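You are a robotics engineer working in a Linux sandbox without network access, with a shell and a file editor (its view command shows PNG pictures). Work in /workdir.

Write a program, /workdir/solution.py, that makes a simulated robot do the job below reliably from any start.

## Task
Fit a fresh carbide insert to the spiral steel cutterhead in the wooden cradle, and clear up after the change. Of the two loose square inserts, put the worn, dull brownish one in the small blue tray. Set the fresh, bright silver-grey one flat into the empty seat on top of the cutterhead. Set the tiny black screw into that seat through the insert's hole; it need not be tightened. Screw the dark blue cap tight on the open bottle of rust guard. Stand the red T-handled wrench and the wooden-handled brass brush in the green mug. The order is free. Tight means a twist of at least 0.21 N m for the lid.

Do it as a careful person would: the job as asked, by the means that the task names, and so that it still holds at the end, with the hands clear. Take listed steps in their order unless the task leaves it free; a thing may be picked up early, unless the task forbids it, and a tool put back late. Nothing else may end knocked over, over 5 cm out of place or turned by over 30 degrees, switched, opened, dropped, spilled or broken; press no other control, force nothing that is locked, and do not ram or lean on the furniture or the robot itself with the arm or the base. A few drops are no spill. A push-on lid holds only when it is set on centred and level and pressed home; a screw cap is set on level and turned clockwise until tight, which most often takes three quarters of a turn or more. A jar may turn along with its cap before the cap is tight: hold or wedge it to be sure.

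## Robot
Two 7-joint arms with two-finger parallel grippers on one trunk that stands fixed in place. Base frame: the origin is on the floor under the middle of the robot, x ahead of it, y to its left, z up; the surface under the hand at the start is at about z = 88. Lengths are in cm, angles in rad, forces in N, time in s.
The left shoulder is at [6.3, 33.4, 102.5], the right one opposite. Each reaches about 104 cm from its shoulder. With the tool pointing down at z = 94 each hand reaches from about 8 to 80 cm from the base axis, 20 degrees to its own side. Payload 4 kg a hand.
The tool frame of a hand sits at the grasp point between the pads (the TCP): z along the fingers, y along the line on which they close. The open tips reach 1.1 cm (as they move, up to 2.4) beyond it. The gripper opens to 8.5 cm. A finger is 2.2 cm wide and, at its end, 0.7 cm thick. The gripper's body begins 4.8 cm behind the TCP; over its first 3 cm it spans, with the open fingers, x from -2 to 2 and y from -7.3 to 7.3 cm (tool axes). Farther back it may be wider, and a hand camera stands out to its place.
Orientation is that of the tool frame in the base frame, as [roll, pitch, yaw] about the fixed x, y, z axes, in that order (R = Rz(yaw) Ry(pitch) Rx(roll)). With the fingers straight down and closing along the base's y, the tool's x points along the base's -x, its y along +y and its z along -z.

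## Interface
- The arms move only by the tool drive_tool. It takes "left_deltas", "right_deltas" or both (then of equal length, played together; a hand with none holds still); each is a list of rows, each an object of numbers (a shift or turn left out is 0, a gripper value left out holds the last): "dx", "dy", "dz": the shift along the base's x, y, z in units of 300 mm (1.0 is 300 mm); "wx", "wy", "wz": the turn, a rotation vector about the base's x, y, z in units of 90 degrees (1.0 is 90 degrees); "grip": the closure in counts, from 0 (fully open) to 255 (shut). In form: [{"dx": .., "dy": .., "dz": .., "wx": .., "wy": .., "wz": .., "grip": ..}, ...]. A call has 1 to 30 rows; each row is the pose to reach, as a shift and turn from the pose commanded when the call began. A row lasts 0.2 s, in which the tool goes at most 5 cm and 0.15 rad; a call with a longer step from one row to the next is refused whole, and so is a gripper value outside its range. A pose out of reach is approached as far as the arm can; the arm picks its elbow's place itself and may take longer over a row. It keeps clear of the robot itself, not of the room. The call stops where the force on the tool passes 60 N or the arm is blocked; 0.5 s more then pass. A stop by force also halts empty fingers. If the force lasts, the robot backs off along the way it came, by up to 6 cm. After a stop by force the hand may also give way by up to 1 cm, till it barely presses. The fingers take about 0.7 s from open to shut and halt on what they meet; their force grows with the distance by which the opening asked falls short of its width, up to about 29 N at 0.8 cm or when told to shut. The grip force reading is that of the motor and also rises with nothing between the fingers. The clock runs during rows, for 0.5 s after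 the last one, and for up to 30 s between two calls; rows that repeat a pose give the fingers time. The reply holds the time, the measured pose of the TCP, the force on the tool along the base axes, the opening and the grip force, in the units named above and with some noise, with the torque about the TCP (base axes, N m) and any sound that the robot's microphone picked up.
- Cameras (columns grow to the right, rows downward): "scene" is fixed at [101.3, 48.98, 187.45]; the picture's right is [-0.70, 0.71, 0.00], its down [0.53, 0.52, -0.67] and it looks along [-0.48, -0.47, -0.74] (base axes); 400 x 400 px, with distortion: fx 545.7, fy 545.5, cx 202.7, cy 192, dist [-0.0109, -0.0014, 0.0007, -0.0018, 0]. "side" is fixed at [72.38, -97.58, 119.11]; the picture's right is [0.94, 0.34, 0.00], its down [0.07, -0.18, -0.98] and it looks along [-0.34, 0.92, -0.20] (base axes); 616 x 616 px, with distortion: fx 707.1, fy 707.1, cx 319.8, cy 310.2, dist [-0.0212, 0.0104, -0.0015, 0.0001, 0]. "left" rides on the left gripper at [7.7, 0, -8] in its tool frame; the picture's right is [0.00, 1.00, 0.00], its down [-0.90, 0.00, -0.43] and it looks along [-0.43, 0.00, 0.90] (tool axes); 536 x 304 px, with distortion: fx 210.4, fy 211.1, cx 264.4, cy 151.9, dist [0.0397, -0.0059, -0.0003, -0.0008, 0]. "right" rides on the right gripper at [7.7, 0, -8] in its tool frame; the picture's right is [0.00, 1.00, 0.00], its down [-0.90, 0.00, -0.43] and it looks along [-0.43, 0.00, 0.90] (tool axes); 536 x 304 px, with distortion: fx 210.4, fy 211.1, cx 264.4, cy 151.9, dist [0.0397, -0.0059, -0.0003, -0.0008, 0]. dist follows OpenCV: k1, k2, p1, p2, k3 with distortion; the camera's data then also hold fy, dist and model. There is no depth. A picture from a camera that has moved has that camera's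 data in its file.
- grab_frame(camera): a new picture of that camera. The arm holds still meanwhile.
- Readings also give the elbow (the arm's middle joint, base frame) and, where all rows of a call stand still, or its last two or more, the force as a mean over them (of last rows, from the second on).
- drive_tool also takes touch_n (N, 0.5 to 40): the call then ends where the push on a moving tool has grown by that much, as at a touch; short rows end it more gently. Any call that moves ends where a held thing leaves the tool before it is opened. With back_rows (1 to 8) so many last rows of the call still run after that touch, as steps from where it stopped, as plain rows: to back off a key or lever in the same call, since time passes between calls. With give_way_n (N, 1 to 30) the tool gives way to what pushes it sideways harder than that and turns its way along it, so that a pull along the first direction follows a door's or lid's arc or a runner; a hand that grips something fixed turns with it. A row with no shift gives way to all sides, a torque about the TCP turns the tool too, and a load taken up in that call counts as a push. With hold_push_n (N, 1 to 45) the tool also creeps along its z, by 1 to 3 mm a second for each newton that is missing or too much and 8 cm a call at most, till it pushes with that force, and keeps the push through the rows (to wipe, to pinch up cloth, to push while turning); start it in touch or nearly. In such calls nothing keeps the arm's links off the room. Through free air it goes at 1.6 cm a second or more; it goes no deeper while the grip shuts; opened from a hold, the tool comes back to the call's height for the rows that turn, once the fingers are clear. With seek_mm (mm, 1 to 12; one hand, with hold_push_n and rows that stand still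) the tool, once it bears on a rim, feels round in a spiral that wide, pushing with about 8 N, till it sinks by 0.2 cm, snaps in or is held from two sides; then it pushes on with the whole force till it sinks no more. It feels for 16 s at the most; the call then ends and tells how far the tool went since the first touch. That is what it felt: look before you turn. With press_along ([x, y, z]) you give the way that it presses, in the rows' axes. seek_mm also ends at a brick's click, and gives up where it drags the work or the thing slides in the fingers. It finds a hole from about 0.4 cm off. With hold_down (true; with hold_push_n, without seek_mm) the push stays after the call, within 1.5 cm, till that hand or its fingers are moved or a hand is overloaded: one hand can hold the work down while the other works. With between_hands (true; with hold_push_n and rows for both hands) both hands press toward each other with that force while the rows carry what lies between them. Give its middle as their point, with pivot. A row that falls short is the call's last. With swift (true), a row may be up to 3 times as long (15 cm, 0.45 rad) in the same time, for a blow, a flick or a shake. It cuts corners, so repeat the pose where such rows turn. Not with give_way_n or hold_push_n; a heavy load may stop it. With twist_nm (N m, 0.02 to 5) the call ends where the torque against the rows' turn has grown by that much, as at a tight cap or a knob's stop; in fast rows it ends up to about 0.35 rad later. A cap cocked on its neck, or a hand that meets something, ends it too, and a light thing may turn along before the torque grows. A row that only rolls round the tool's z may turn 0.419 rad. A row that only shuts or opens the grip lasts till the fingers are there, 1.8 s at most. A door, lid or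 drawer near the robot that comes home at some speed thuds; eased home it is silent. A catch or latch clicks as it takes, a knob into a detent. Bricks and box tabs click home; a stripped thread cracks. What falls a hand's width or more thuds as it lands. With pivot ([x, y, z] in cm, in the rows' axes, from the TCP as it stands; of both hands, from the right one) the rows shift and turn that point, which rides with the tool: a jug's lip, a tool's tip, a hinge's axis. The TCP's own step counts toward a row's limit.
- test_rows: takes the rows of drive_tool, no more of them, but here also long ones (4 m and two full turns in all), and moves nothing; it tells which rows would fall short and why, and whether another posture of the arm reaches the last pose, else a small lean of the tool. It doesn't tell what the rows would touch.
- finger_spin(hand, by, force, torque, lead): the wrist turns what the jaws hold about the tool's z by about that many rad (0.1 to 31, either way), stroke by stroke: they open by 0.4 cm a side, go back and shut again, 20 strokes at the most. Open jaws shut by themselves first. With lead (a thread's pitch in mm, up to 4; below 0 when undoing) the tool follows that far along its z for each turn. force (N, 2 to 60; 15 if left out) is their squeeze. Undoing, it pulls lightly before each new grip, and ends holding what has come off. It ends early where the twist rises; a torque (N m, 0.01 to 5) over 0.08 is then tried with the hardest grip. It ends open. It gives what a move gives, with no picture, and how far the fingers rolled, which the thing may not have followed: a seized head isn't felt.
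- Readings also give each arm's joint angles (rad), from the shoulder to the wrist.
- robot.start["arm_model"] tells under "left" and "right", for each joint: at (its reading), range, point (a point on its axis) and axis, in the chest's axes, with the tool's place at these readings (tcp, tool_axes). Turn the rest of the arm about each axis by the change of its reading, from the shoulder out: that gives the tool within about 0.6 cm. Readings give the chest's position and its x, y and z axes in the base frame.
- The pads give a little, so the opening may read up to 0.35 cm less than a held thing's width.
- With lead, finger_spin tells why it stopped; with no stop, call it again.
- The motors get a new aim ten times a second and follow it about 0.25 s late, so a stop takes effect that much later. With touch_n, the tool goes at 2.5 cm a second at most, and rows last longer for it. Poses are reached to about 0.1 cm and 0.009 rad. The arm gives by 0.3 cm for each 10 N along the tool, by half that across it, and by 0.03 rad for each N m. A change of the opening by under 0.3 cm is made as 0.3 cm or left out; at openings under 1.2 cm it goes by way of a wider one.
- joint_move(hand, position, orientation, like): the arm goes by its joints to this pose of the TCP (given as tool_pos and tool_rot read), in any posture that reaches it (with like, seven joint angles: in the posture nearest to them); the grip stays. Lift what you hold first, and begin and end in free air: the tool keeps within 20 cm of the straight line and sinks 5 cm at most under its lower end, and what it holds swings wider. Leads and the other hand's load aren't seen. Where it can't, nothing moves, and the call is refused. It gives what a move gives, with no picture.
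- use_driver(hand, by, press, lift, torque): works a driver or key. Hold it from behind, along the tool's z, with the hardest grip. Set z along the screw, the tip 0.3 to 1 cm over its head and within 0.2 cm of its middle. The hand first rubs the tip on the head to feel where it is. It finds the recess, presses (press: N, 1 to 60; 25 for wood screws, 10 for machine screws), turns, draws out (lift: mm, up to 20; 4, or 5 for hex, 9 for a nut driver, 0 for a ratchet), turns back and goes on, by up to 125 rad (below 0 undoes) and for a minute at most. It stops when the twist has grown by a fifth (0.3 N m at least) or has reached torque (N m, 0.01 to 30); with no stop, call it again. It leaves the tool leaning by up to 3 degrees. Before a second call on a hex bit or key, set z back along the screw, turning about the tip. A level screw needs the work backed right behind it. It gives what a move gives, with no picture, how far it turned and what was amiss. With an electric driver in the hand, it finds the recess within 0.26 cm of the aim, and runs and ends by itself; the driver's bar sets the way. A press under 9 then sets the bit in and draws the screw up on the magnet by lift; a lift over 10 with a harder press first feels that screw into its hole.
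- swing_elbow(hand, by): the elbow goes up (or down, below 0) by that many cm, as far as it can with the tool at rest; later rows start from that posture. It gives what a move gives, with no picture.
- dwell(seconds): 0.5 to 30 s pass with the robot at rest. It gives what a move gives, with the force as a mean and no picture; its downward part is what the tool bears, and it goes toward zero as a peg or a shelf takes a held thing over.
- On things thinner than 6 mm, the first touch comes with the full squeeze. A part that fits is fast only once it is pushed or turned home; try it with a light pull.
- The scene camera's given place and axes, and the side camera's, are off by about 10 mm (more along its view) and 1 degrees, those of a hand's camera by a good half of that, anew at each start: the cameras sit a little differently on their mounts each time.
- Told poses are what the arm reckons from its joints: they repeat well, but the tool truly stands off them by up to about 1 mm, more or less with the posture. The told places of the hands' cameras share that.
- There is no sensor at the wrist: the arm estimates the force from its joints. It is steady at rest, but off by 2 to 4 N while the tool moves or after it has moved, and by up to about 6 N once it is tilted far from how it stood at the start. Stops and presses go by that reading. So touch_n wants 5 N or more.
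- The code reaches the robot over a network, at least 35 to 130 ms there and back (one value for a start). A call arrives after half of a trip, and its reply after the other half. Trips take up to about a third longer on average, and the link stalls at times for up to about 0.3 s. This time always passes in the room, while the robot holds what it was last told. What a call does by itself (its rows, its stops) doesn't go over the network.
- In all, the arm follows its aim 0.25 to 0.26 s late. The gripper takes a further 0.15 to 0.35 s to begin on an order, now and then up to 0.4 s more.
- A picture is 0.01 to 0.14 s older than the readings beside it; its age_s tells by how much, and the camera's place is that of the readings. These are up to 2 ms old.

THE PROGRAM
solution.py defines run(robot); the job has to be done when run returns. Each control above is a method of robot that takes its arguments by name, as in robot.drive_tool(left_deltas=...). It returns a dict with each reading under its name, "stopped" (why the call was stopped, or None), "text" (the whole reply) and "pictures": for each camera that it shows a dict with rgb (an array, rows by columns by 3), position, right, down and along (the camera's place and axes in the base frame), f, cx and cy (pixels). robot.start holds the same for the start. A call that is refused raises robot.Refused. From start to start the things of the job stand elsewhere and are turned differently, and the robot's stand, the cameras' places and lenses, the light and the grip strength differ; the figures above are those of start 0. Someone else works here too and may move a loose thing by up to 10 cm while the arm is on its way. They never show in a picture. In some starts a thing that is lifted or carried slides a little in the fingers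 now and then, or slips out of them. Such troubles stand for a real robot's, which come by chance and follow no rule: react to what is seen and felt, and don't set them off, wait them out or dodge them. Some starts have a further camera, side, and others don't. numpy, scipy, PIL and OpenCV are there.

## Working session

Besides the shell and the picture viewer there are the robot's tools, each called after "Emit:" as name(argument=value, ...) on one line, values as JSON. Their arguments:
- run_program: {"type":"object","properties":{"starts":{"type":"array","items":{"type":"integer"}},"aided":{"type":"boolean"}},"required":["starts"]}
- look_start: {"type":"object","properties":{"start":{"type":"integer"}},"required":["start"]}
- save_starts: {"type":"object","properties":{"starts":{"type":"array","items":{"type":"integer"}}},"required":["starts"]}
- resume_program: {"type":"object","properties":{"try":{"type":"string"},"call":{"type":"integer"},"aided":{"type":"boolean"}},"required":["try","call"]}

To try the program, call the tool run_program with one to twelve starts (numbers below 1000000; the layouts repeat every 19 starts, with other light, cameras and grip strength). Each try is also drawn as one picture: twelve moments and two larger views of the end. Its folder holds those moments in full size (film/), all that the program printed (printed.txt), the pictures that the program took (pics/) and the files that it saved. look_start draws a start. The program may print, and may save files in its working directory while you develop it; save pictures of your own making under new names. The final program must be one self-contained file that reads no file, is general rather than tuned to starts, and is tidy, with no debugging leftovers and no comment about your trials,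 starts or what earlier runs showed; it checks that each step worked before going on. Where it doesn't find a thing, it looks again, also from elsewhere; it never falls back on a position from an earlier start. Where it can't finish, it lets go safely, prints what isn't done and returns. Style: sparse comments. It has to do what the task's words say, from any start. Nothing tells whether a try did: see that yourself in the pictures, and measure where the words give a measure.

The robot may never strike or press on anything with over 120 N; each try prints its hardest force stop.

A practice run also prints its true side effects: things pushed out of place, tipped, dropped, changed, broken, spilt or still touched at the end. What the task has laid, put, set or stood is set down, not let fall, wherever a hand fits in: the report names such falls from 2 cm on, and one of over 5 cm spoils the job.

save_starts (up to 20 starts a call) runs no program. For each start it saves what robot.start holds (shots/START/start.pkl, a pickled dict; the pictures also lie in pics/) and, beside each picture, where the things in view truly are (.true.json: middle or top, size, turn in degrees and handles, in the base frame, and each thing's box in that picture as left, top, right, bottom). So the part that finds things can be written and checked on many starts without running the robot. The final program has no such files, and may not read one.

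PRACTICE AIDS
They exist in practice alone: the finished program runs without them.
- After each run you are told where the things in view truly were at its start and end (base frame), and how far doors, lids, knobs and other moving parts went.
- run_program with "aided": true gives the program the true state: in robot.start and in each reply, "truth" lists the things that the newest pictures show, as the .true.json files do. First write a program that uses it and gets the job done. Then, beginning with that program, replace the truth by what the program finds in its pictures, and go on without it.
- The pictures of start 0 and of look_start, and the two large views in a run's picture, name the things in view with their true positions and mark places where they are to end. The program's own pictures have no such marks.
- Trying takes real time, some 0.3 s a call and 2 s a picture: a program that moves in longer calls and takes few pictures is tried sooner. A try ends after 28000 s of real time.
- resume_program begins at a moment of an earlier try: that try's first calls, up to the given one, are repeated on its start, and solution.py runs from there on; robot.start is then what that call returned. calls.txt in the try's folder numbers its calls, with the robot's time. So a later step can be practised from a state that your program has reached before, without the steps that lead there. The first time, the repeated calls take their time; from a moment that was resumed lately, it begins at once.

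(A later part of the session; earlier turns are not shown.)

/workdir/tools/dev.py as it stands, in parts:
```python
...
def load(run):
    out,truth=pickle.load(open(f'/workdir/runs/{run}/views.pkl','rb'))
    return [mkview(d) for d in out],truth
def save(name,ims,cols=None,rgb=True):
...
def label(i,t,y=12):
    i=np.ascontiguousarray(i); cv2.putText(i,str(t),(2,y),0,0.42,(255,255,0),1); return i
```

```bash
cd /workdir; cat src/x_dev.py src/y_truth.py src/z_exp.py; cat tools/dev.py tools/off.py tools/build.sh
```

```text
# ---- dev overlay: logging and picture collection
import pickle,time,traceback
LOG=open('log.txt','w')
def log(*a):
    print(*[np.round(x,2) if isinstance(x,(float,np.ndarray)) else x for x in a],file=LOG,flush=True)
DEV=dict(n=0,truth={},views=[],tag='start',cell=None)
TN={'worn':'worn carbide insert','fresh':'carbide insert','screw':'insert screw','tray':'insert tray','seat':'top insert seat_top','cap':'lid','bottle':'rust guard bottle','mug':'mug','wrench':'star wrench','brush':'brass brush'}
def note_truth(r):
    new={}
    for t in r.get('truth') or []:
        k=t['name']+('_top' if 'top' in t else '')
        if t['name'] in ('bench dog','bench chisel'): k+='%d,%d'%(round(t['centre'][0]/3),round(t['centre'][1]/3))
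        new[k]=t
        o=DEV['truth'].get(k)
        if o and 'centre' in t and norm(np.subtract(o['centre'],t['centre']))>0.25 and (DEV['cell'] is None or TN.get(DEV.get('cur'))!=k):
            log('   !! moved',k,o['centre'],'->',t['centre'],'yaw',o['yaw'],t['yaw'],'tilt',t['tilt'])
    DEV['truth'].update(new); return new
_call=Cell.call
def call(self,name,**a):
    DEV['cell']=self
    try: r=_call(self,name,**a)
    except self.robot.Refused as e:
        log('   REFUSED',name,e); raise
    DEV['n']+=1
    DEV['new']=note_truth(r)
    if 'time_s' in r:
        odd=[l[:200] for l in r['text'].split('\n') if l.strip() and (not l.startswith(('left','right','chest','time_s')) or 'reach' in l)]
        odd=[o.replace("; the commanded pose now lies on the row's line, as far along as the tool got",'').replace('the force on the tool changed by as much as was asked','touch') for o in odd]
        if odd and name!='grab_frame': log('   #',DEV['n'],name,r['time_s'],odd)
    return r
Cell.call=call
_look=Arm.look
def look(self):
    v=_look(self)
    import inspect
    fr=[f.function for f in inspect.stack()[1:6]]
    d={k:x for k,x in v.__dict__.items()}
    d['rgb']=cv2.imencode('.png',v.rgb)[1].tobytes()
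    d.update(side=self.side,tag=DEV['tag'],calls=fr,truth=dict(DEV['truth']),seen=list(DEV['new']),n=DEV['n'],held=self.held.name if self.held else None,cur=DEV.get('cur'),index=len(DEV['views']))
    DEV['views'].append(d)
    return v
Arm.look=look
def st(a,tag):
    log(' ',tag,a.side,'#%d'%DEV['n'],'t',a.cell.state['time_s'],a.pose[0],'F',a.read('ft_force'),'open',a.opening,a.squeeze)
def tell(name):
    t=DEV['truth'].get(TN[name],{}); return {k:t[k] for k in ('centre','yaw','tilt','foot_top_z') if k in t}
def wrap_log(cls,fn,after=None):
    f=getattr(cls,fn)
    def g(self,*a,**k):
        t=time.process_time()
        try: r=f(self,*a,**k)
        except Trouble as e:
            log('  TROUBLE in',fn,e); raise
        if after: after(self,r,a,time.process_time()-t)
        return r
    setattr(cls,fn,g)
def step_log(fn,nm=None):
    f=getattr(Job,fn)
    def g(self,*a):
        DEV['cur']=nm or a[0]; log('== step',DEV['cur'],'#%d'%DEV['n'],'t',self.state['time_s'])
        r=f(self,*a); log('   result',DEV['cur'],tell(DEV['cur'])); return r
    setattr(Job,fn,g)
step_log('close_bottle','cap');step_log('discard_worn','worn');step_log('fill_seat');step_log('stand')
def desc(pose):
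    s,y=split_attitude(pose[1]); return f'{np.round(pose[0],1)} yaw {math.degrees(y):.0f} lean {math.degrees(norm(s)):.0f}'
wrap_log(Job,'approach',lambda s,r,a,t:log('  plan',r.name,r.arm.side,float(r.score),r.direct,desc(r.pose),'cpu',t))
wrap_log(Job,'take',lambda s,r,a,t:st(r,'took'))
wrap_log(Job,'relay_spot',lambda s,r,a,t:log('  relay',r.p,math.degrees(r.yaw),'cpu',t))
wrap_log(Job,'steady_bottle',lambda s,r,a,t:(log('  hold',desc(r)),st(a[0],'holding')))
wrap_log(Job,'squeeze_lightly',lambda s,r,a,t:st(a[0],'squeezed'))
wrap_log(Arm,'feel',lambda s,r,a,t:st(s,f'feel {r}'))
wrap_log(Arm,'reset',lambda s,r,a,t:log('  reset',s.side,s.read('joint angles')))
_grip=Arm.grip
def grip(self,width,rows=1,**k):
    _grip(self,width,rows,**k)
    if rows==4 and (width<1.7 and DEV['cur']!='screw' or width<1.2): log('    squeeze',width,self.opening,self.squeeze,self.pose[0][2])
Arm.grip=grip
_route=Arm.route
def route(self,q,start,goal,*a):
    r=_route(self,q,start,goal,*a)
    if r[0]<0: log('  route merit',self.side,float(r[0]),desc(start),'->',desc(goal))
    return r
Arm.route=route
_run=run
def run(robot):
    note_truth(robot.start)
    try: _run(robot)
    except Exception:
        log(traceback.format_exc()); print(traceback.format_exc()[-600:])
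    finally:
        log('end #',DEV['n'],'t',DEV['cell'].state['time_s'],'cpu',time.process_time(),'views',len(DEV['views']))
        pickle.dump((DEV['views'],DEV['truth']),open('views.pkl','wb'))
# ---- dev overlay: perception by truth
def true_spot(name,T=None):
    T=T or DEV['truth']
    t=T.get(TN[name])
    if name=='mug' and t is None:
        t=T['mug_top']; return Spot(at_height(t['top'],BENCH+MUG_TALL),math.radians(t['yaw']))
    if t is None: return None
    c=np.array(t.get('centre',t.get('top')),float); y=math.radians(t['yaw'])
    if name in('worn','fresh'): return Spot(at_height(c,BENCH+INSERT_THICK) if c[2]<88.2 else c+UP*0.12,y)
    if name=='seat': return Spot(at_height(c+[0.04,0,0],BENCH+SEAT_HIGH),y+PI/2)
    if name=='mug':
        return Spot(at_height(c-heading(y)*1.87,BENCH+MUG_TALL),y)
    if name=='wrench': return Spot(at_height(c+heading(y+PI/2)*6,BENCH+0.97),y-PI/2)
    if name=='brush': return Spot(at_height(c+heading(y)*10-heading(y+PI/2)*0.75,BENCH+0.9),y+PI,0,-1)
    return Spot(at_height(c,t['foot_top_z'][1]),y)
def digest(self,views):
    for n in TN:
        s=true_spot(n)
        if s: self.note(n,s)
    sh=[]
    for k,t in DEV['truth'].items():
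        if k in TN.values() or 'top' in t or 'cutterhead' in k or 'tilt' not in t: continue
        half=np.array(t['size'][:2])/2 if t['tilt']<45 else np.array([3.3,3.3])
        sh.append(block(np.array(t['centre']),math.radians(t['yaw']),half,t['foot_top_z'][1]))
    self.shapes['clutter']=sh
def sight(self,name,arm):
    DEV['tag']='sight '+name; arm.look()
    if TN[name] not in DEV['new']:
        log('   (not in view)',name); self.call('grab_frame',camera='scene')
    return self.note(name,true_spot(name))
def search(self,name):
    self.call('grab_frame',camera='scene')
    for arm in self.arms: DEV['tag']='search '+name; arm.look()
    log('  search',name,tell(name))
    t=DEV['truth'][TN[name]]
    if t['foot_top_z'][0]>88.3 or t['foot_top_z'][0]<87 or (name!='brush' and t['tilt']>15): raise Trouble('lies badly')
    self.note(name,true_spot(name))
def in_hand(self,name,arm):
    DEV['tag']='hand '+name; arm.look()
    t=DEV['truth'][TN[name]]; p,R=arm.pose
    if TN[name] not in DEV['new']: log('   (held, not in view)'); self.call('grab_frame',camera='scene'); t=DEV['truth'][TN[name]]
    c=R.T@(np.array(t['centre'])-p)
    if name in RODS:
        frame=compose(invert(arm.held.pose),rod_frame(arm.held.spot))
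        exp=frame[0]+frame[1]@([6,0,0] if name=='wrench' else [10,-0.75,0])
        log('  in hand',name,'off',c-exp,'tilt',t['tilt'],'open',arm.opening)
        return frame if norm(c-exp)<2.5 else None
    log('  in hand',name,c,'tilt',t['tilt'],'open',arm.opening,arm.squeeze)
    return (c*[1,0,0],np.eye(3)) if norm(c)<3 else None
def confirm(self,name,arm):
    DEV['tag']='confirm '+name; arm.look()
    if name in RODS:
        m=self.spots['mug']
        self.shapes[name]=[post(m.p,4.5,BENCH+(13 if name=='wrench' else 21))]
        v=self.look_at(m.p,22 if name=='wrench' else 30)
        t=DEV['truth'][TN[name]]; c=np.array(t['centre'])
        if name=='wrench':
            h=np.array(t['handles'][0]) if 'handles' in t else None
            out=heading(math.radians(t['yaw'])-PI/2)
            log('   wrench',t, 'mug',m.p)
            lean=math.radians(90-t['tilt']); d=UP*math.cos(lean)+out*math.sin(lean)
            self.shapes[name]=[bar(c-6*d,c+5*d,0.0),bar(c+5*d-np.cross(UP,out)*3.2,c+5*d+np.cross(UP,out)*3.2,1.0)]
for f in (digest,sight,search,in_hand,confirm): setattr(Cell,f.__name__,f)
def resumed(robot):
    start=dict(robot.start)
    start['pictures']={s:robot.grab_frame(camera=s)['pictures'][s] for s in ('left','right')}
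    r=robot.dwell(seconds=0.5); start.update({k:v for k,v in r.items() if k!='pictures'})
    class W:
        Refused=robot.Refused
        def __getattr__(s,k): return getattr(robot,k)
    w=W(); w.start=start
    j=Job(w); j.call('grab_frame',camera='scene')
    for a in j.arms: a.look()
    j.digest(None); return j
def _run(robot):
    j=resumed(robot); DEV['cur']='wrench'
    a=j.arms[0]; m=j.spots['mug'].p
    j.forget('wrench')
    a.grip(3.6)
    for lean in (0.12,0.2,0.28,0.36,0.45):
        a.look(); t=DEV['truth']['star wrench']; c=np.array(t['centre'])
        out=heading(math.radians(t['yaw'])-PI/2); l=math.radians(90-t['tilt']); d=UP*math.cos(l)+out*math.sin(l)
        h=c+5*d; tip=c-6*d
        log('state',tell('wrench'),'tip radial',float((tip-m)@out),'handle',float((h-m)@out),h[2])
        R=best((a.ease([(h+UP*1.7,attitude(y))],3.6),attitude(y)) for y in (bearing(out)+PI/2,bearing(out)-PI/2))[1]
        R=turn(np.cross(UP,out)*l*0.5)@R
        pose=h-R[:,2]*1.75,R
        a.go(backed(pose,4)); a.settle(pose,0.1); a.grip(0); st(a,'grip'); a.look(); log(tell('wrench'))
        a.line(raised(pose,1.5),0.5); a.look(); t=DEV['truth']['star wrench']; c=np.array(t['centre'])
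        out=heading(math.radians(t['yaw'])-PI/2); l=math.radians(90-t['tilt']); d=UP*math.cos(l)+out*math.sin(l)
        side=np.cross(UP,out)
        fr=(c-6*d,np.array([d,side,np.cross(d,side)]).T); grip=compose(invert(fr),a.pose)
        d=UP*math.cos(lean)+out*math.sin(lean)
        goal=compose((at_height(m+out*(3.12-8.8*math.tan(lean)),88.75),np.array([d,side,np.cross(d,side)]).T),grip)
        a.line(raised(goal,1.0),0.5); a.feel(-UP*1.6); a.look(); log('held',math.degrees(lean),tell('wrench'))
        a.line(raised(a.pose,0.12),0.5)
        a.grip(2.4); a.look(); log('open a bit',tell('wrench'))
        a.grip(3.6); a.line(backed(goal,4),0.7); j.call('dwell',seconds=8); a.look(); log('released',tell('wrench'))
import sys,pickle,glob,os,time
import numpy as np,cv2
np.set_printoptions(precision=3,suppress=True,linewidth=220)
for f in sorted(glob.glob('/workdir/src/[a-w]_*.py')):
    exec(compile(open(f).read(),f,'exec'))
def mkview(d):
    v=View.__new__(View); v.__dict__.update(d)
    if isinstance(v.rgb,bytes): v.rgb=cv2.imdecode(np.frombuffer(v.rgb,np.uint8),1)
    return v
def load(run):
    out,truth=pickle.load(open(f'/workdir/runs/{run}/views.pkl','rb'))
    return [mkview(d) for d in out],truth
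def save(name,ims,cols=None,rgb=True):
    if not isinstance(ims,list): ims=[ims]
    ims=[np.dstack([i]*3) if i.ndim==2 else i for i in ims]
    ims=[np.clip(i,0,255).astype(np.uint8) for i in ims]
    cols=cols or len(ims)
    H=max(i.shape[0] for i in ims);W=max(i.shape[1] for i in ims)
    ims=[cv2.copyMakeBorder(i,0,H-i.shape[0],0,W-i.shape[1],0) for i in ims]
    while len(ims)%cols: ims.append(np.zeros_like(ims[0]))
    o=np.vstack([np.hstack(ims[i:i+cols]) for i in range(0,len(ims),cols)])
    cv2.imwrite(f'/workdir/view/{name}.png',o[:,:,::-1] if rgb else o)
def zoom(i,s): return cv2.resize(i,None,fx=s,fy=s,interpolation=cv2.INTER_CUBIC)
def label(i,t,y=12):
    i=np.ascontiguousarray(i); cv2.putText(i,str(t),(2,y),0,0.42,(255,255,0),1); return i
# offline planning harness
from dev import *
import truth as TR
os.chdir('/tmp')
for f in ('x_dev','y_truth'): exec(compile(open(f'/workdir/src/{f}.py').read(),f,'exec'))
class Fake:
    class Refused(Exception): pass
def job(s):
    r=Fake(); r.start=TR.start(s); DEV['truth']=TR.truth(s)
    j=Job(r); j.digest(None); return j
#!/bin/bash
# build.sh [overlay files...]
cd /workdir; cat src/[a-w]_*.py "$@" > solution.py; python3 -m py_compile solution.py && wc -l solution.py
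```

```bash
cd /workdir; cat tools/cal.py tools/fing.py tools/truth.py; cat > tools/ls.py <<'E'
from dev import *
V,T=load(sys.argv[1])
for v in V: print(v.index,v.side,v.tag,v.calls[:3],v.held,v.tool[0],round(v.opening,2))
E
python3 tools/ls.py 019_start1
```

```text
from dev import *
def remount(v,m):
    p,R=v.tool; v.position=p+R@m[0]; v.axes=R@m[1]
def mount_of(v):
    p,R=v.tool; return R.T@(v.position-p),R.T@v.axes
def hand_mask(v):
    # pixels covered by the gripper, generous
    m=np.full(v.rgb.shape[:2],255,np.uint8)
    h=v.opening/2
    p,R=v.tool
    for s in (1,-1):
        for box in ([(-1.6,1.7),(h-0.6,h+1.9),(-3,2.2 if h>3.5 else 3.1)],[(-2.3,2.6),(0,h+3.8),(-7,-1.8)]):
            P=np.array([[x,s*y,z] for x in box[0] for y in box[1] for z in box[2]])
            cv2.fillConvexPoly(m,cv2.convexHull(np.clip(v.project(P@R.T+p),-2000,2000).astype(np.int32)),0)
    return m
def ortho(v,x0,x1,y0,y1,res,z,img=None):
    X,Y=np.meshgrid(np.arange(x0,x1,res),np.arange(y0,y1,res),indexing='ij')
    uv=v.project(np.dstack([X,Y,np.full_like(X,z)])).astype(np.float32)
    return cv2.remap(v.rgb if img is None else img,uv[...,0],uv[...,1],cv2.INTER_CUBIC),cv2.remap(hand_mask(v),uv[...,0],uv[...,1],cv2.INTER_NEAREST)
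def ties(vs,z,reach):
    res=0.15;x0,y0=18,-70
    O=[]
    for v in vs:
        g=np.log(cv2.cvtColor(v.rgb,cv2.COLOR_RGB2GRAY).astype(np.float32)+10)
        o,m=ortho(v,x0,95,y0,70,res,z,g)
        o=cv2.GaussianBlur(o,(0,0),0.9)-cv2.GaussianBlur(o,(0,0),4)
        O.append((o,cv2.erode(m,np.ones((41,41),np.uint8))))
    T=[];h=12
    for i in range(len(vs)):
        o,m=O[i]
        oc=np.clip(o,-0.03,0.03)
        pts=cv2.goodFeaturesToTrack(oc,250,0.01,14,mask=m,blockSize=13)
        if pts is None: continue
        for j in range(i+1,len(vs)):
            o2,m2=O[j]
            for c,r in pts[:,0].astype(int):
                if not m2[r,c] or min(r,c,o.shape[0]-r-1,o.shape[1]-c-1)<h+reach: continue
                t=o[r-h:r+h+1,c-h:c+h+1]
                s=cv2.matchTemplate(o2[r-h-reach:r+h+reach+1,c-h-reach:c+h+reach+1],t,cv2.TM_CCOEFF_NORMED)
                _,best,_,(a,b)=cv2.minMaxLoc(s)
                if best<0.55 or min(a,b)<1 or max(a,b)>2*reach-1: continue
                n=s[b-1:b+2,a-1:a+2]
                g=np.array([n[2,1]-n[0,1],n[1,2]-n[1,0]])/2
                cr=(n[2,2]+n[0,0]-n[0,2]-n[2,0])/4
                H=-np.array([[n[2,1]+n[0,1]-2*n[1,1],cr],[cr,n[1,2]+n[1,0]-2*n[1,1]]])
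                if np.linalg.eigvalsh(H)[0]<0.01: continue
                d=np.array([b-reach,a-reach])+np.linalg.solve(H,g)
                A=np.array([x0+r*res,y0+c*res,z]);B=A+np.r_[d*res,0]
                T.append((i,j,vs[i].project(A),vs[j].project(B),np.linalg.cholesky(H/0.15).T,t.std()))
    return T
def solve(vs,T,m0,z,scale,fixt=None):
    I=np.array([t[0] for t in T]);J=np.array([t[1] for t in T])
    W=np.array([t[4] for t in T])
    ra=np.array([vs[t[0]].rays(t[2])@vs[t[0]].axes for t in T]); rb=np.array([vs[t[1]].rays(t[3])@vs[t[1]].axes for t in T])
    P=np.array([v.tool[0] for v in vs]);Rs=np.array([v.tool[1] for v in vs])
    def mk(x): return (m0[0]+x[:3] if fixt is None else fixt(m0[1]@turn(x[3:6]))),m0[1]@turn(x[3:6])
    def hit(k,r,m,z):
        c=P[k]+Rs[k]@m[0]; d=np.einsum('nij,nj->ni',Rs[k],r@m[1].T)
        return c+d*((z-c[:,2])/d[:,2])[:,None]
    def f(x):
        m=mk(x); d=(hit(I,ra,m,z+x[6])-hit(J,rb,m,z+x[6]))[:,:2]
        return np.r_[np.einsum('nij,nj->ni',W,d).ravel(),x[:3]*0.01]
    x=np.zeros(7)
    for sc in scale:
        x=least_squares(f,x,loss='cauchy',f_scale=sc,x_scale=[1,1,1,.03,.03,.03,1]).x
    r=f(x)[:-3].reshape(-1,2)
    return mk(x),z+x[6],np.linalg.norm(r,axis=1)
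def calibrate(vs):
    m0=mount_of(vs[0]);m=m0;z=88.
    for reach,scale in ((14,(0.5,0.15,0.05)),(4,(0.05,0.025))):
        T=ties(vs,z,reach)
        m,z,r=solve(vs,T,m,z,scale)
        for v in vs: remount(v,m)
    return m,z,r,m0,T
if __name__=='__main__':
    out={}
    for s in range(6):
        vs,tr=load(f'005_start{s}')
        for side in ('left','right'):
            V=[v for v in vs if v.side==side and v.tag[0]=='s']
            t=time.time()
            m,z,r,m0,T=calibrate(V)
            print(s,side,m[0],m[0]-m0[0],np.degrees(turn_vector(m0[1].T@m[1])),round(z,3),len(r),(r<0.05).sum(),np.median(r).round(3),round(time.time()-t,1))
            out[s,side]=m,z
    pickle.dump(out,open('cal0.pkl','wb'))
from cal import *
def samp(img,uv):
    uv=np.asarray(uv,np.float32); sh=uv.shape[:-1]
    from scipy.ndimage import map_coordinates
    return map_coordinates(img,[uv[...,1].ravel(),uv[...,0].ravel()],order=1,mode='nearest').reshape(sh)
PAR=dict(tip=1.08,half=4.265,back=-1.1,e3=0.0,e4=0.11,e5=0.74,front=1.1,L=3.75,r=0.5)
def model(P,w=8.53):
    h=w/2+P['half']-4.265; tip=P['tip']+math.sqrt(5.75**2-(w/2-0.57)**2)-4.4
    pts=[];dirs=[];kind=[]
    # dir: step toward the brighter side, and tangent
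    for s in (1,-1):
        def add(k,a,b,n,d):
            a,b=np.array(a,float),np.array(b,float)
            for f in np.linspace(0,1,n):
                pts.append((a+(b-a)*f)*[1,s,1]);dirs.append((np.array(d)*[1,s,1],unit(b-a)*[1,s,1]));kind.append(k)
        add(1,(P['back'],h,tip-0.9),(P['back'],h,tip-3.3),30,(0,-1,0))
        add(2,(-0.4,h,tip),(0.4,h,tip),8,(0,-1,0))
        cx,cz=1.1-P['r']+P['r']*0.83+P['e3']*0.83,tip-P['r']+P['r']*0.56+P['e3']*0.56
        add(3,(cx,h+0.15,cz),(cx,h+0.6,cz),6,(1,0,0))
        add(4,(P['front'],h+P['e4'],tip-0.8),(P['front'],h+P['e4'],tip-3.5),20,(0,1,0))
        add(5,(P['front'],h+P['e5'],tip-1.5),(P['front'],h+P['e5'],tip-3.5),15,(0,-1,0))
    d=np.array(dirs)
    return np.array(pts),d[:,0],d[:,1],np.array(kind)
def normals(v,X,D,Tn):
    uv=v.project(X);t=v.project(X+0.01*Tn)-uv;n=np.c_[t[:,1],-t[:,0]];n/=np.linalg.norm(n,axis=1)[:,None]
    return uv,n*np.sign(((v.project(X+0.01*D)-uv)*n).sum(1))[:,None]
def edges(g,uv,n,reach):
    s=np.arange(-reach-2,reach+2.01,0.25)
    pr=samp(g,uv[:,None]+s[None,:,None]*n[:,None])
    from scipy.ndimage import gaussian_filter1d
    d=gaussian_filter1d(pr,2.5,axis=1,order=1)*4
    k=d[:,8:-8].argmax(1)+8;i=np.arange(len(k))
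    a,b,c=d[i,k-1],d[i,k],d[i,k+1]
    off=s[k]+0.25*np.clip(0.5*(a-c)/np.minimum(a-2*b+c,-1e-9),-1,1)
    return uv+off[:,None]*n,b
def toolview(v,m):
    w=View.__new__(View);w.__dict__.update(v.__dict__);w.position,w.axes=m;return w
def fit(v,g,m0,P,use=(1,2,3,4,5),fixR=False):
    X,D,Tn,kind=model(P)
    w=toolview(v,m0)
    uv,n=normals(w,X,D,Tn)
    gs=cv2.GaussianBlur(g,(0,0),2);gx,gy=cv2.Sobel(gs,-1,1,0),cv2.Sobel(gs,-1,0,1)
    k=kind<=3
    a=np.arange(-1.6,1.61,0.16);G=np.stack(np.meshgrid(a,a,a),-1).reshape(-1,3)
    U=w.project(X[k][::2][None]-G[:,None]); N=n[k][::2]; wt=np.where(kind[k][::2]==3,4,1)
    sc=((samp(gx,U)*N[:,0]+samp(gy,U)*N[:,1])*wt).sum(1)
    m=(m0[0]+G[sc.argmax()],m0[1])
    k=np.isin(kind,use)
    for reach in (3,2,1.5):
        uv,n=normals(toolview(v,m),X,D,Tn)
        e,st=edges(g,uv,n,reach)
        ok=(uv[:,1]<300)&(st>2)
        def f(x):
            return np.r_[((toolview(v,(m[0]+x[:3],m[1]@turn(x[3:]))).project(X)-e)*n).sum(1)[ok&k],x[3:]*(1e4 if fixR else 1)]
        x=least_squares(f,np.zeros(6),loss='cauchy',f_scale=0.3,x_scale=[1,1,1,.1,.1,.1]).x
        m=(m[0]+x[:3],m[1]@turn(x[3:]))
    r=((toolview(v,m).project(X)-e)*n).sum(1)
    return m,(e,n,ok,kind,r,st)
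if __name__=='__main__':
    cal=pickle.load(open('cal0.pkl','rb'));ims=[];data={}
    for s in range(6):
        vs,tr=load(f'005_start{s}')
        for side in ('left','right'):
            V=[v for v in vs if v.side==side and v.tag[0]=='s']
            g=np.mean([cv2.cvtColor(v.rgb,cv2.COLOR_RGB2GRAY) for v in V],0).astype(np.float32)
            m0=mount_of(V[0])
            m,(e,n,ok,kind,r,st)=fit(V[0],g,m0,PAR)
            c=cal[s,side][0]
            print(s,side,m[0]-c[0],np.degrees(turn_vector(c[1].T@m[1])),[ '%.2f/%.2f'%(r[ok&(kind==k)].mean(),r[ok&(kind==k)].std()) for k in range(1,6)])
            data[s,side]=(m,e,n,ok)
            im=zoom(np.dstack([255*(g/255)**.6]*3)[170:,100:440],4).astype(np.uint8)
            for u in toolview(V[0],m).project(model(PAR)[0]): cv2.circle(im,tuple(np.round((u-[100,170]+0.5)*4-0.5).astype(int)),1,(255,0,0),-1)
            ims.append(im)
    save('a',ims[:3],1)
    pickle.dump(data,open('fing0.pkl','wb'))
import json,pickle,glob
def truth(s):
    th={}
    for f in glob.glob(f'/workdir/shots/{s}/pics/*.true.json'):
        for t in json.load(open(f))['things']:
            k=t['name']+('_top' if 'top' in t else '')
            th[k]=t
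    return th
def start(s): return pickle.load(open(f'/workdir/shots/{s}/start.pkl','rb'))
0 left start ['sweep_bench', 'survey', 'work'] None [ 36.    51.58 110.41] 8.53
1 left start ['sweep_bench', 'survey', 'work'] None [ 59.96  41.46 110.47] 8.53
2 left start ['sweep_bench', 'survey', 'work'] None [ 35.97  29.54 110.54] 8.53
3 left start ['sweep_bench', 'survey', 'work'] None [ 61.97  19.52 110.43] 2.29
4 left start ['sweep_bench', 'survey', 'work'] None [ 35.99   7.53 110.54] 2.29
5 left start ['sweep_bench', 'survey', 'work'] None [ 60.    -0.49 110.52] 2.29
6 right start ['sweep_bench', 'survey', 'work'] None [ 36.05 -51.52 110.46] 8.53
7 right start ['sweep_bench', 'survey', 'work'] None [ 60.01 -41.53 110.48] 8.53
8 right start ['sweep_bench', 'survey', 'work'] None [ 36.   -29.66 110.53] 8.53
9 right start ['sweep_bench', 'survey', 'work'] None [ 62.1  -19.53 110.56] 2.29
10 right start ['sweep_bench', 'survey', 'work'] None [ 35.95  -7.53 110.5 ] 2.29
11 right start ['sweep_bench', 'survey', 'work'] None [ 60.05   0.5  110.42] 2.29
12 right sight cap ['sight', 'approach', 'g'] None [ 30.   -20.    95.92] 4.56
13 right sight cap ['sight', 'approach', 'g'] None [ 29.98 -20.05  92.4 ] 4.6
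14 right hand cap ['in_hand', 'check_load', 'take'] cap [ 30.01 -20.04  93.35] 2.92
15 right sight bottle ['sight', 'hover', 'close_bottle'] cap [ 44.59 -24.65 113.3 ] 2.92
16 right sight bottle ['sight', 'steady_bottle', 'g'] cap [ 44.6  -24.67 113.3 ] 2.92
17 right sight bottle ['sight', 'close_bottle', 'g'] cap [ 44.6  -24.67 113.3 ] 2.92
18 right sight bottle ['sight', 'close_bottle', 'g'] cap [ 44.59 -24.66 109.79] 2.92
19 right hand cap ['in_hand', 'check_load', 'close_bottle'] cap [ 44.59 -24.66 109.79] 2.92
20 right confirm cap ['confirm', 'close_bottle', 'g'] None [ 44.49 -24.68 112.56] 5.0
21 left sight worn ['sight', 'approach', 'g'] None [ 28.7  -27.86  95.91] 2.29
22 left sight worn ['sight', 'approach', 'g'] None [ 28.7  -27.73  92.39] 2.29
23 left hand worn ['in_hand', 'check_load', 'take'] worn [ 28.67 -27.73  93.13] 1.47
24 left sight tray ['sight', 'hover', 'discard_worn'] worn [34.51 -2.97 94.66] 1.47
25 left hand worn ['in_hand', 'check_load', 'discard_worn'] worn [34.51 -2.97 94.66] 1.47
26 left confirm worn ['confirm', 'discard_worn', 'g'] None [34.48 -2.89 94.69] 2.29
27 left sight fresh ['sight', 'approach', 'g'] None [ 29.67 -10.86  95.87] 2.29
28 left sight fresh ['sight', 'approach', 'g'] None [ 29.52 -10.8   92.37] 2.29
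29 left hand fresh ['in_hand', 'check_load', 'take'] fresh [ 29.49 -10.84  93.19] 1.51
30 left sight seat ['sight', 'hover', 'fill_seat'] fresh [ 52.95  12.02 101.28] 1.51
31 left sight seat ['sight', 'fill_seat', 'g'] fresh [52.93 11.99 99.46] 1.51
32 left hand fresh ['in_hand', 'check_load', 'fill_seat'] fresh [52.93 11.99 99.46] 1.51
33 left confirm fresh ['confirm', 'fill_seat', 'g'] None [ 52.98  11.97 100.82] 1.85
34 right sight screw ['sight', 'approach', 'g'] None [28.84 25.18 95.92] 1.91
35 right sight screw ['sight', 'approach', 'g'] None [28.78 25.24 92.35] 1.91
36 right hand screw ['in_hand', 'check_load', 'take'] screw [28.84 25.22 93.4 ] 0.97
37 right sight seat ['sight', 'hover', 'fill_seat'] screw [ 52.98  11.96 101.34] 0.97
38 right sight seat ['sight', 'fill_seat', 'g'] screw [52.89 12.02 99.43] 0.97
39 right hand screw ['in_hand', 'check_load', 'fill_seat'] screw [52.89 12.02 99.43] 0.97
40 right confirm screw ['confirm', 'fill_seat', 'g'] None [ 52.9   11.95 100.83] 1.51
41 right sight wrench ['sight', 'approach', 'g'] None [ 75.86 -14.07  95.75] 1.99
42 right sight wrench ['sight', 'approach', 'g'] None [ 76.3  -14.04  92.41] 1.99
43 right sight wrench ['sight', 'approach', 'g'] None [ 82.52 -17.48  95.9 ] 1.99
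44 right sight wrench ['sight', 'approach', 'g'] None [ 82.93 -17.3   92.34] 1.99
45 right hand wrench ['in_hand', 'check_load', 'take'] wrench [ 83.98 -17.01  93.7 ] 0.53
46 right hand wrench ['in_hand', 'check_load', 'stand'] wrench [ 83.98 -17.01  93.7 ] 0.53
47 right sight mug ['sight', 'stand', 'g'] wrench [ 38.19  44.04 109.89] 0.53
48 right hand wrench ['in_hand', 'check_load', 'stand'] wrench [ 38.19  44.04 109.89] 0.53
49 right confirm wrench ['confirm', 'stand', 'g'] None [ 34.42  40.36 102.54] 1.41
```

```bash
cd /workdir; cat > tools/sh.py <<'E'
from dev import *
V,T=load(sys.argv[1]); idx=[int(a) for a in sys.argv[3:]]
save('a',[label(V[i].rgb.copy(),f'{i} {V[i].side} {V[i].tag}') for i in idx],int(sys.argv[2]))
E
python3 tools/sh.py 019_start1 3 0 1 2 3 4 5 6 7 8 9 10 11; cp view/a.png view/b.png; python3 tools/sh.py 019_start1 3 12 13 14 15 18 20 21 22 23 24 26 27; cp view/a.png view/c.png;  python3 tools/sh.py 019_start1 3 28 29 30 31 33 35 36 38 40 44 47 49
```

```text
(no output)
```

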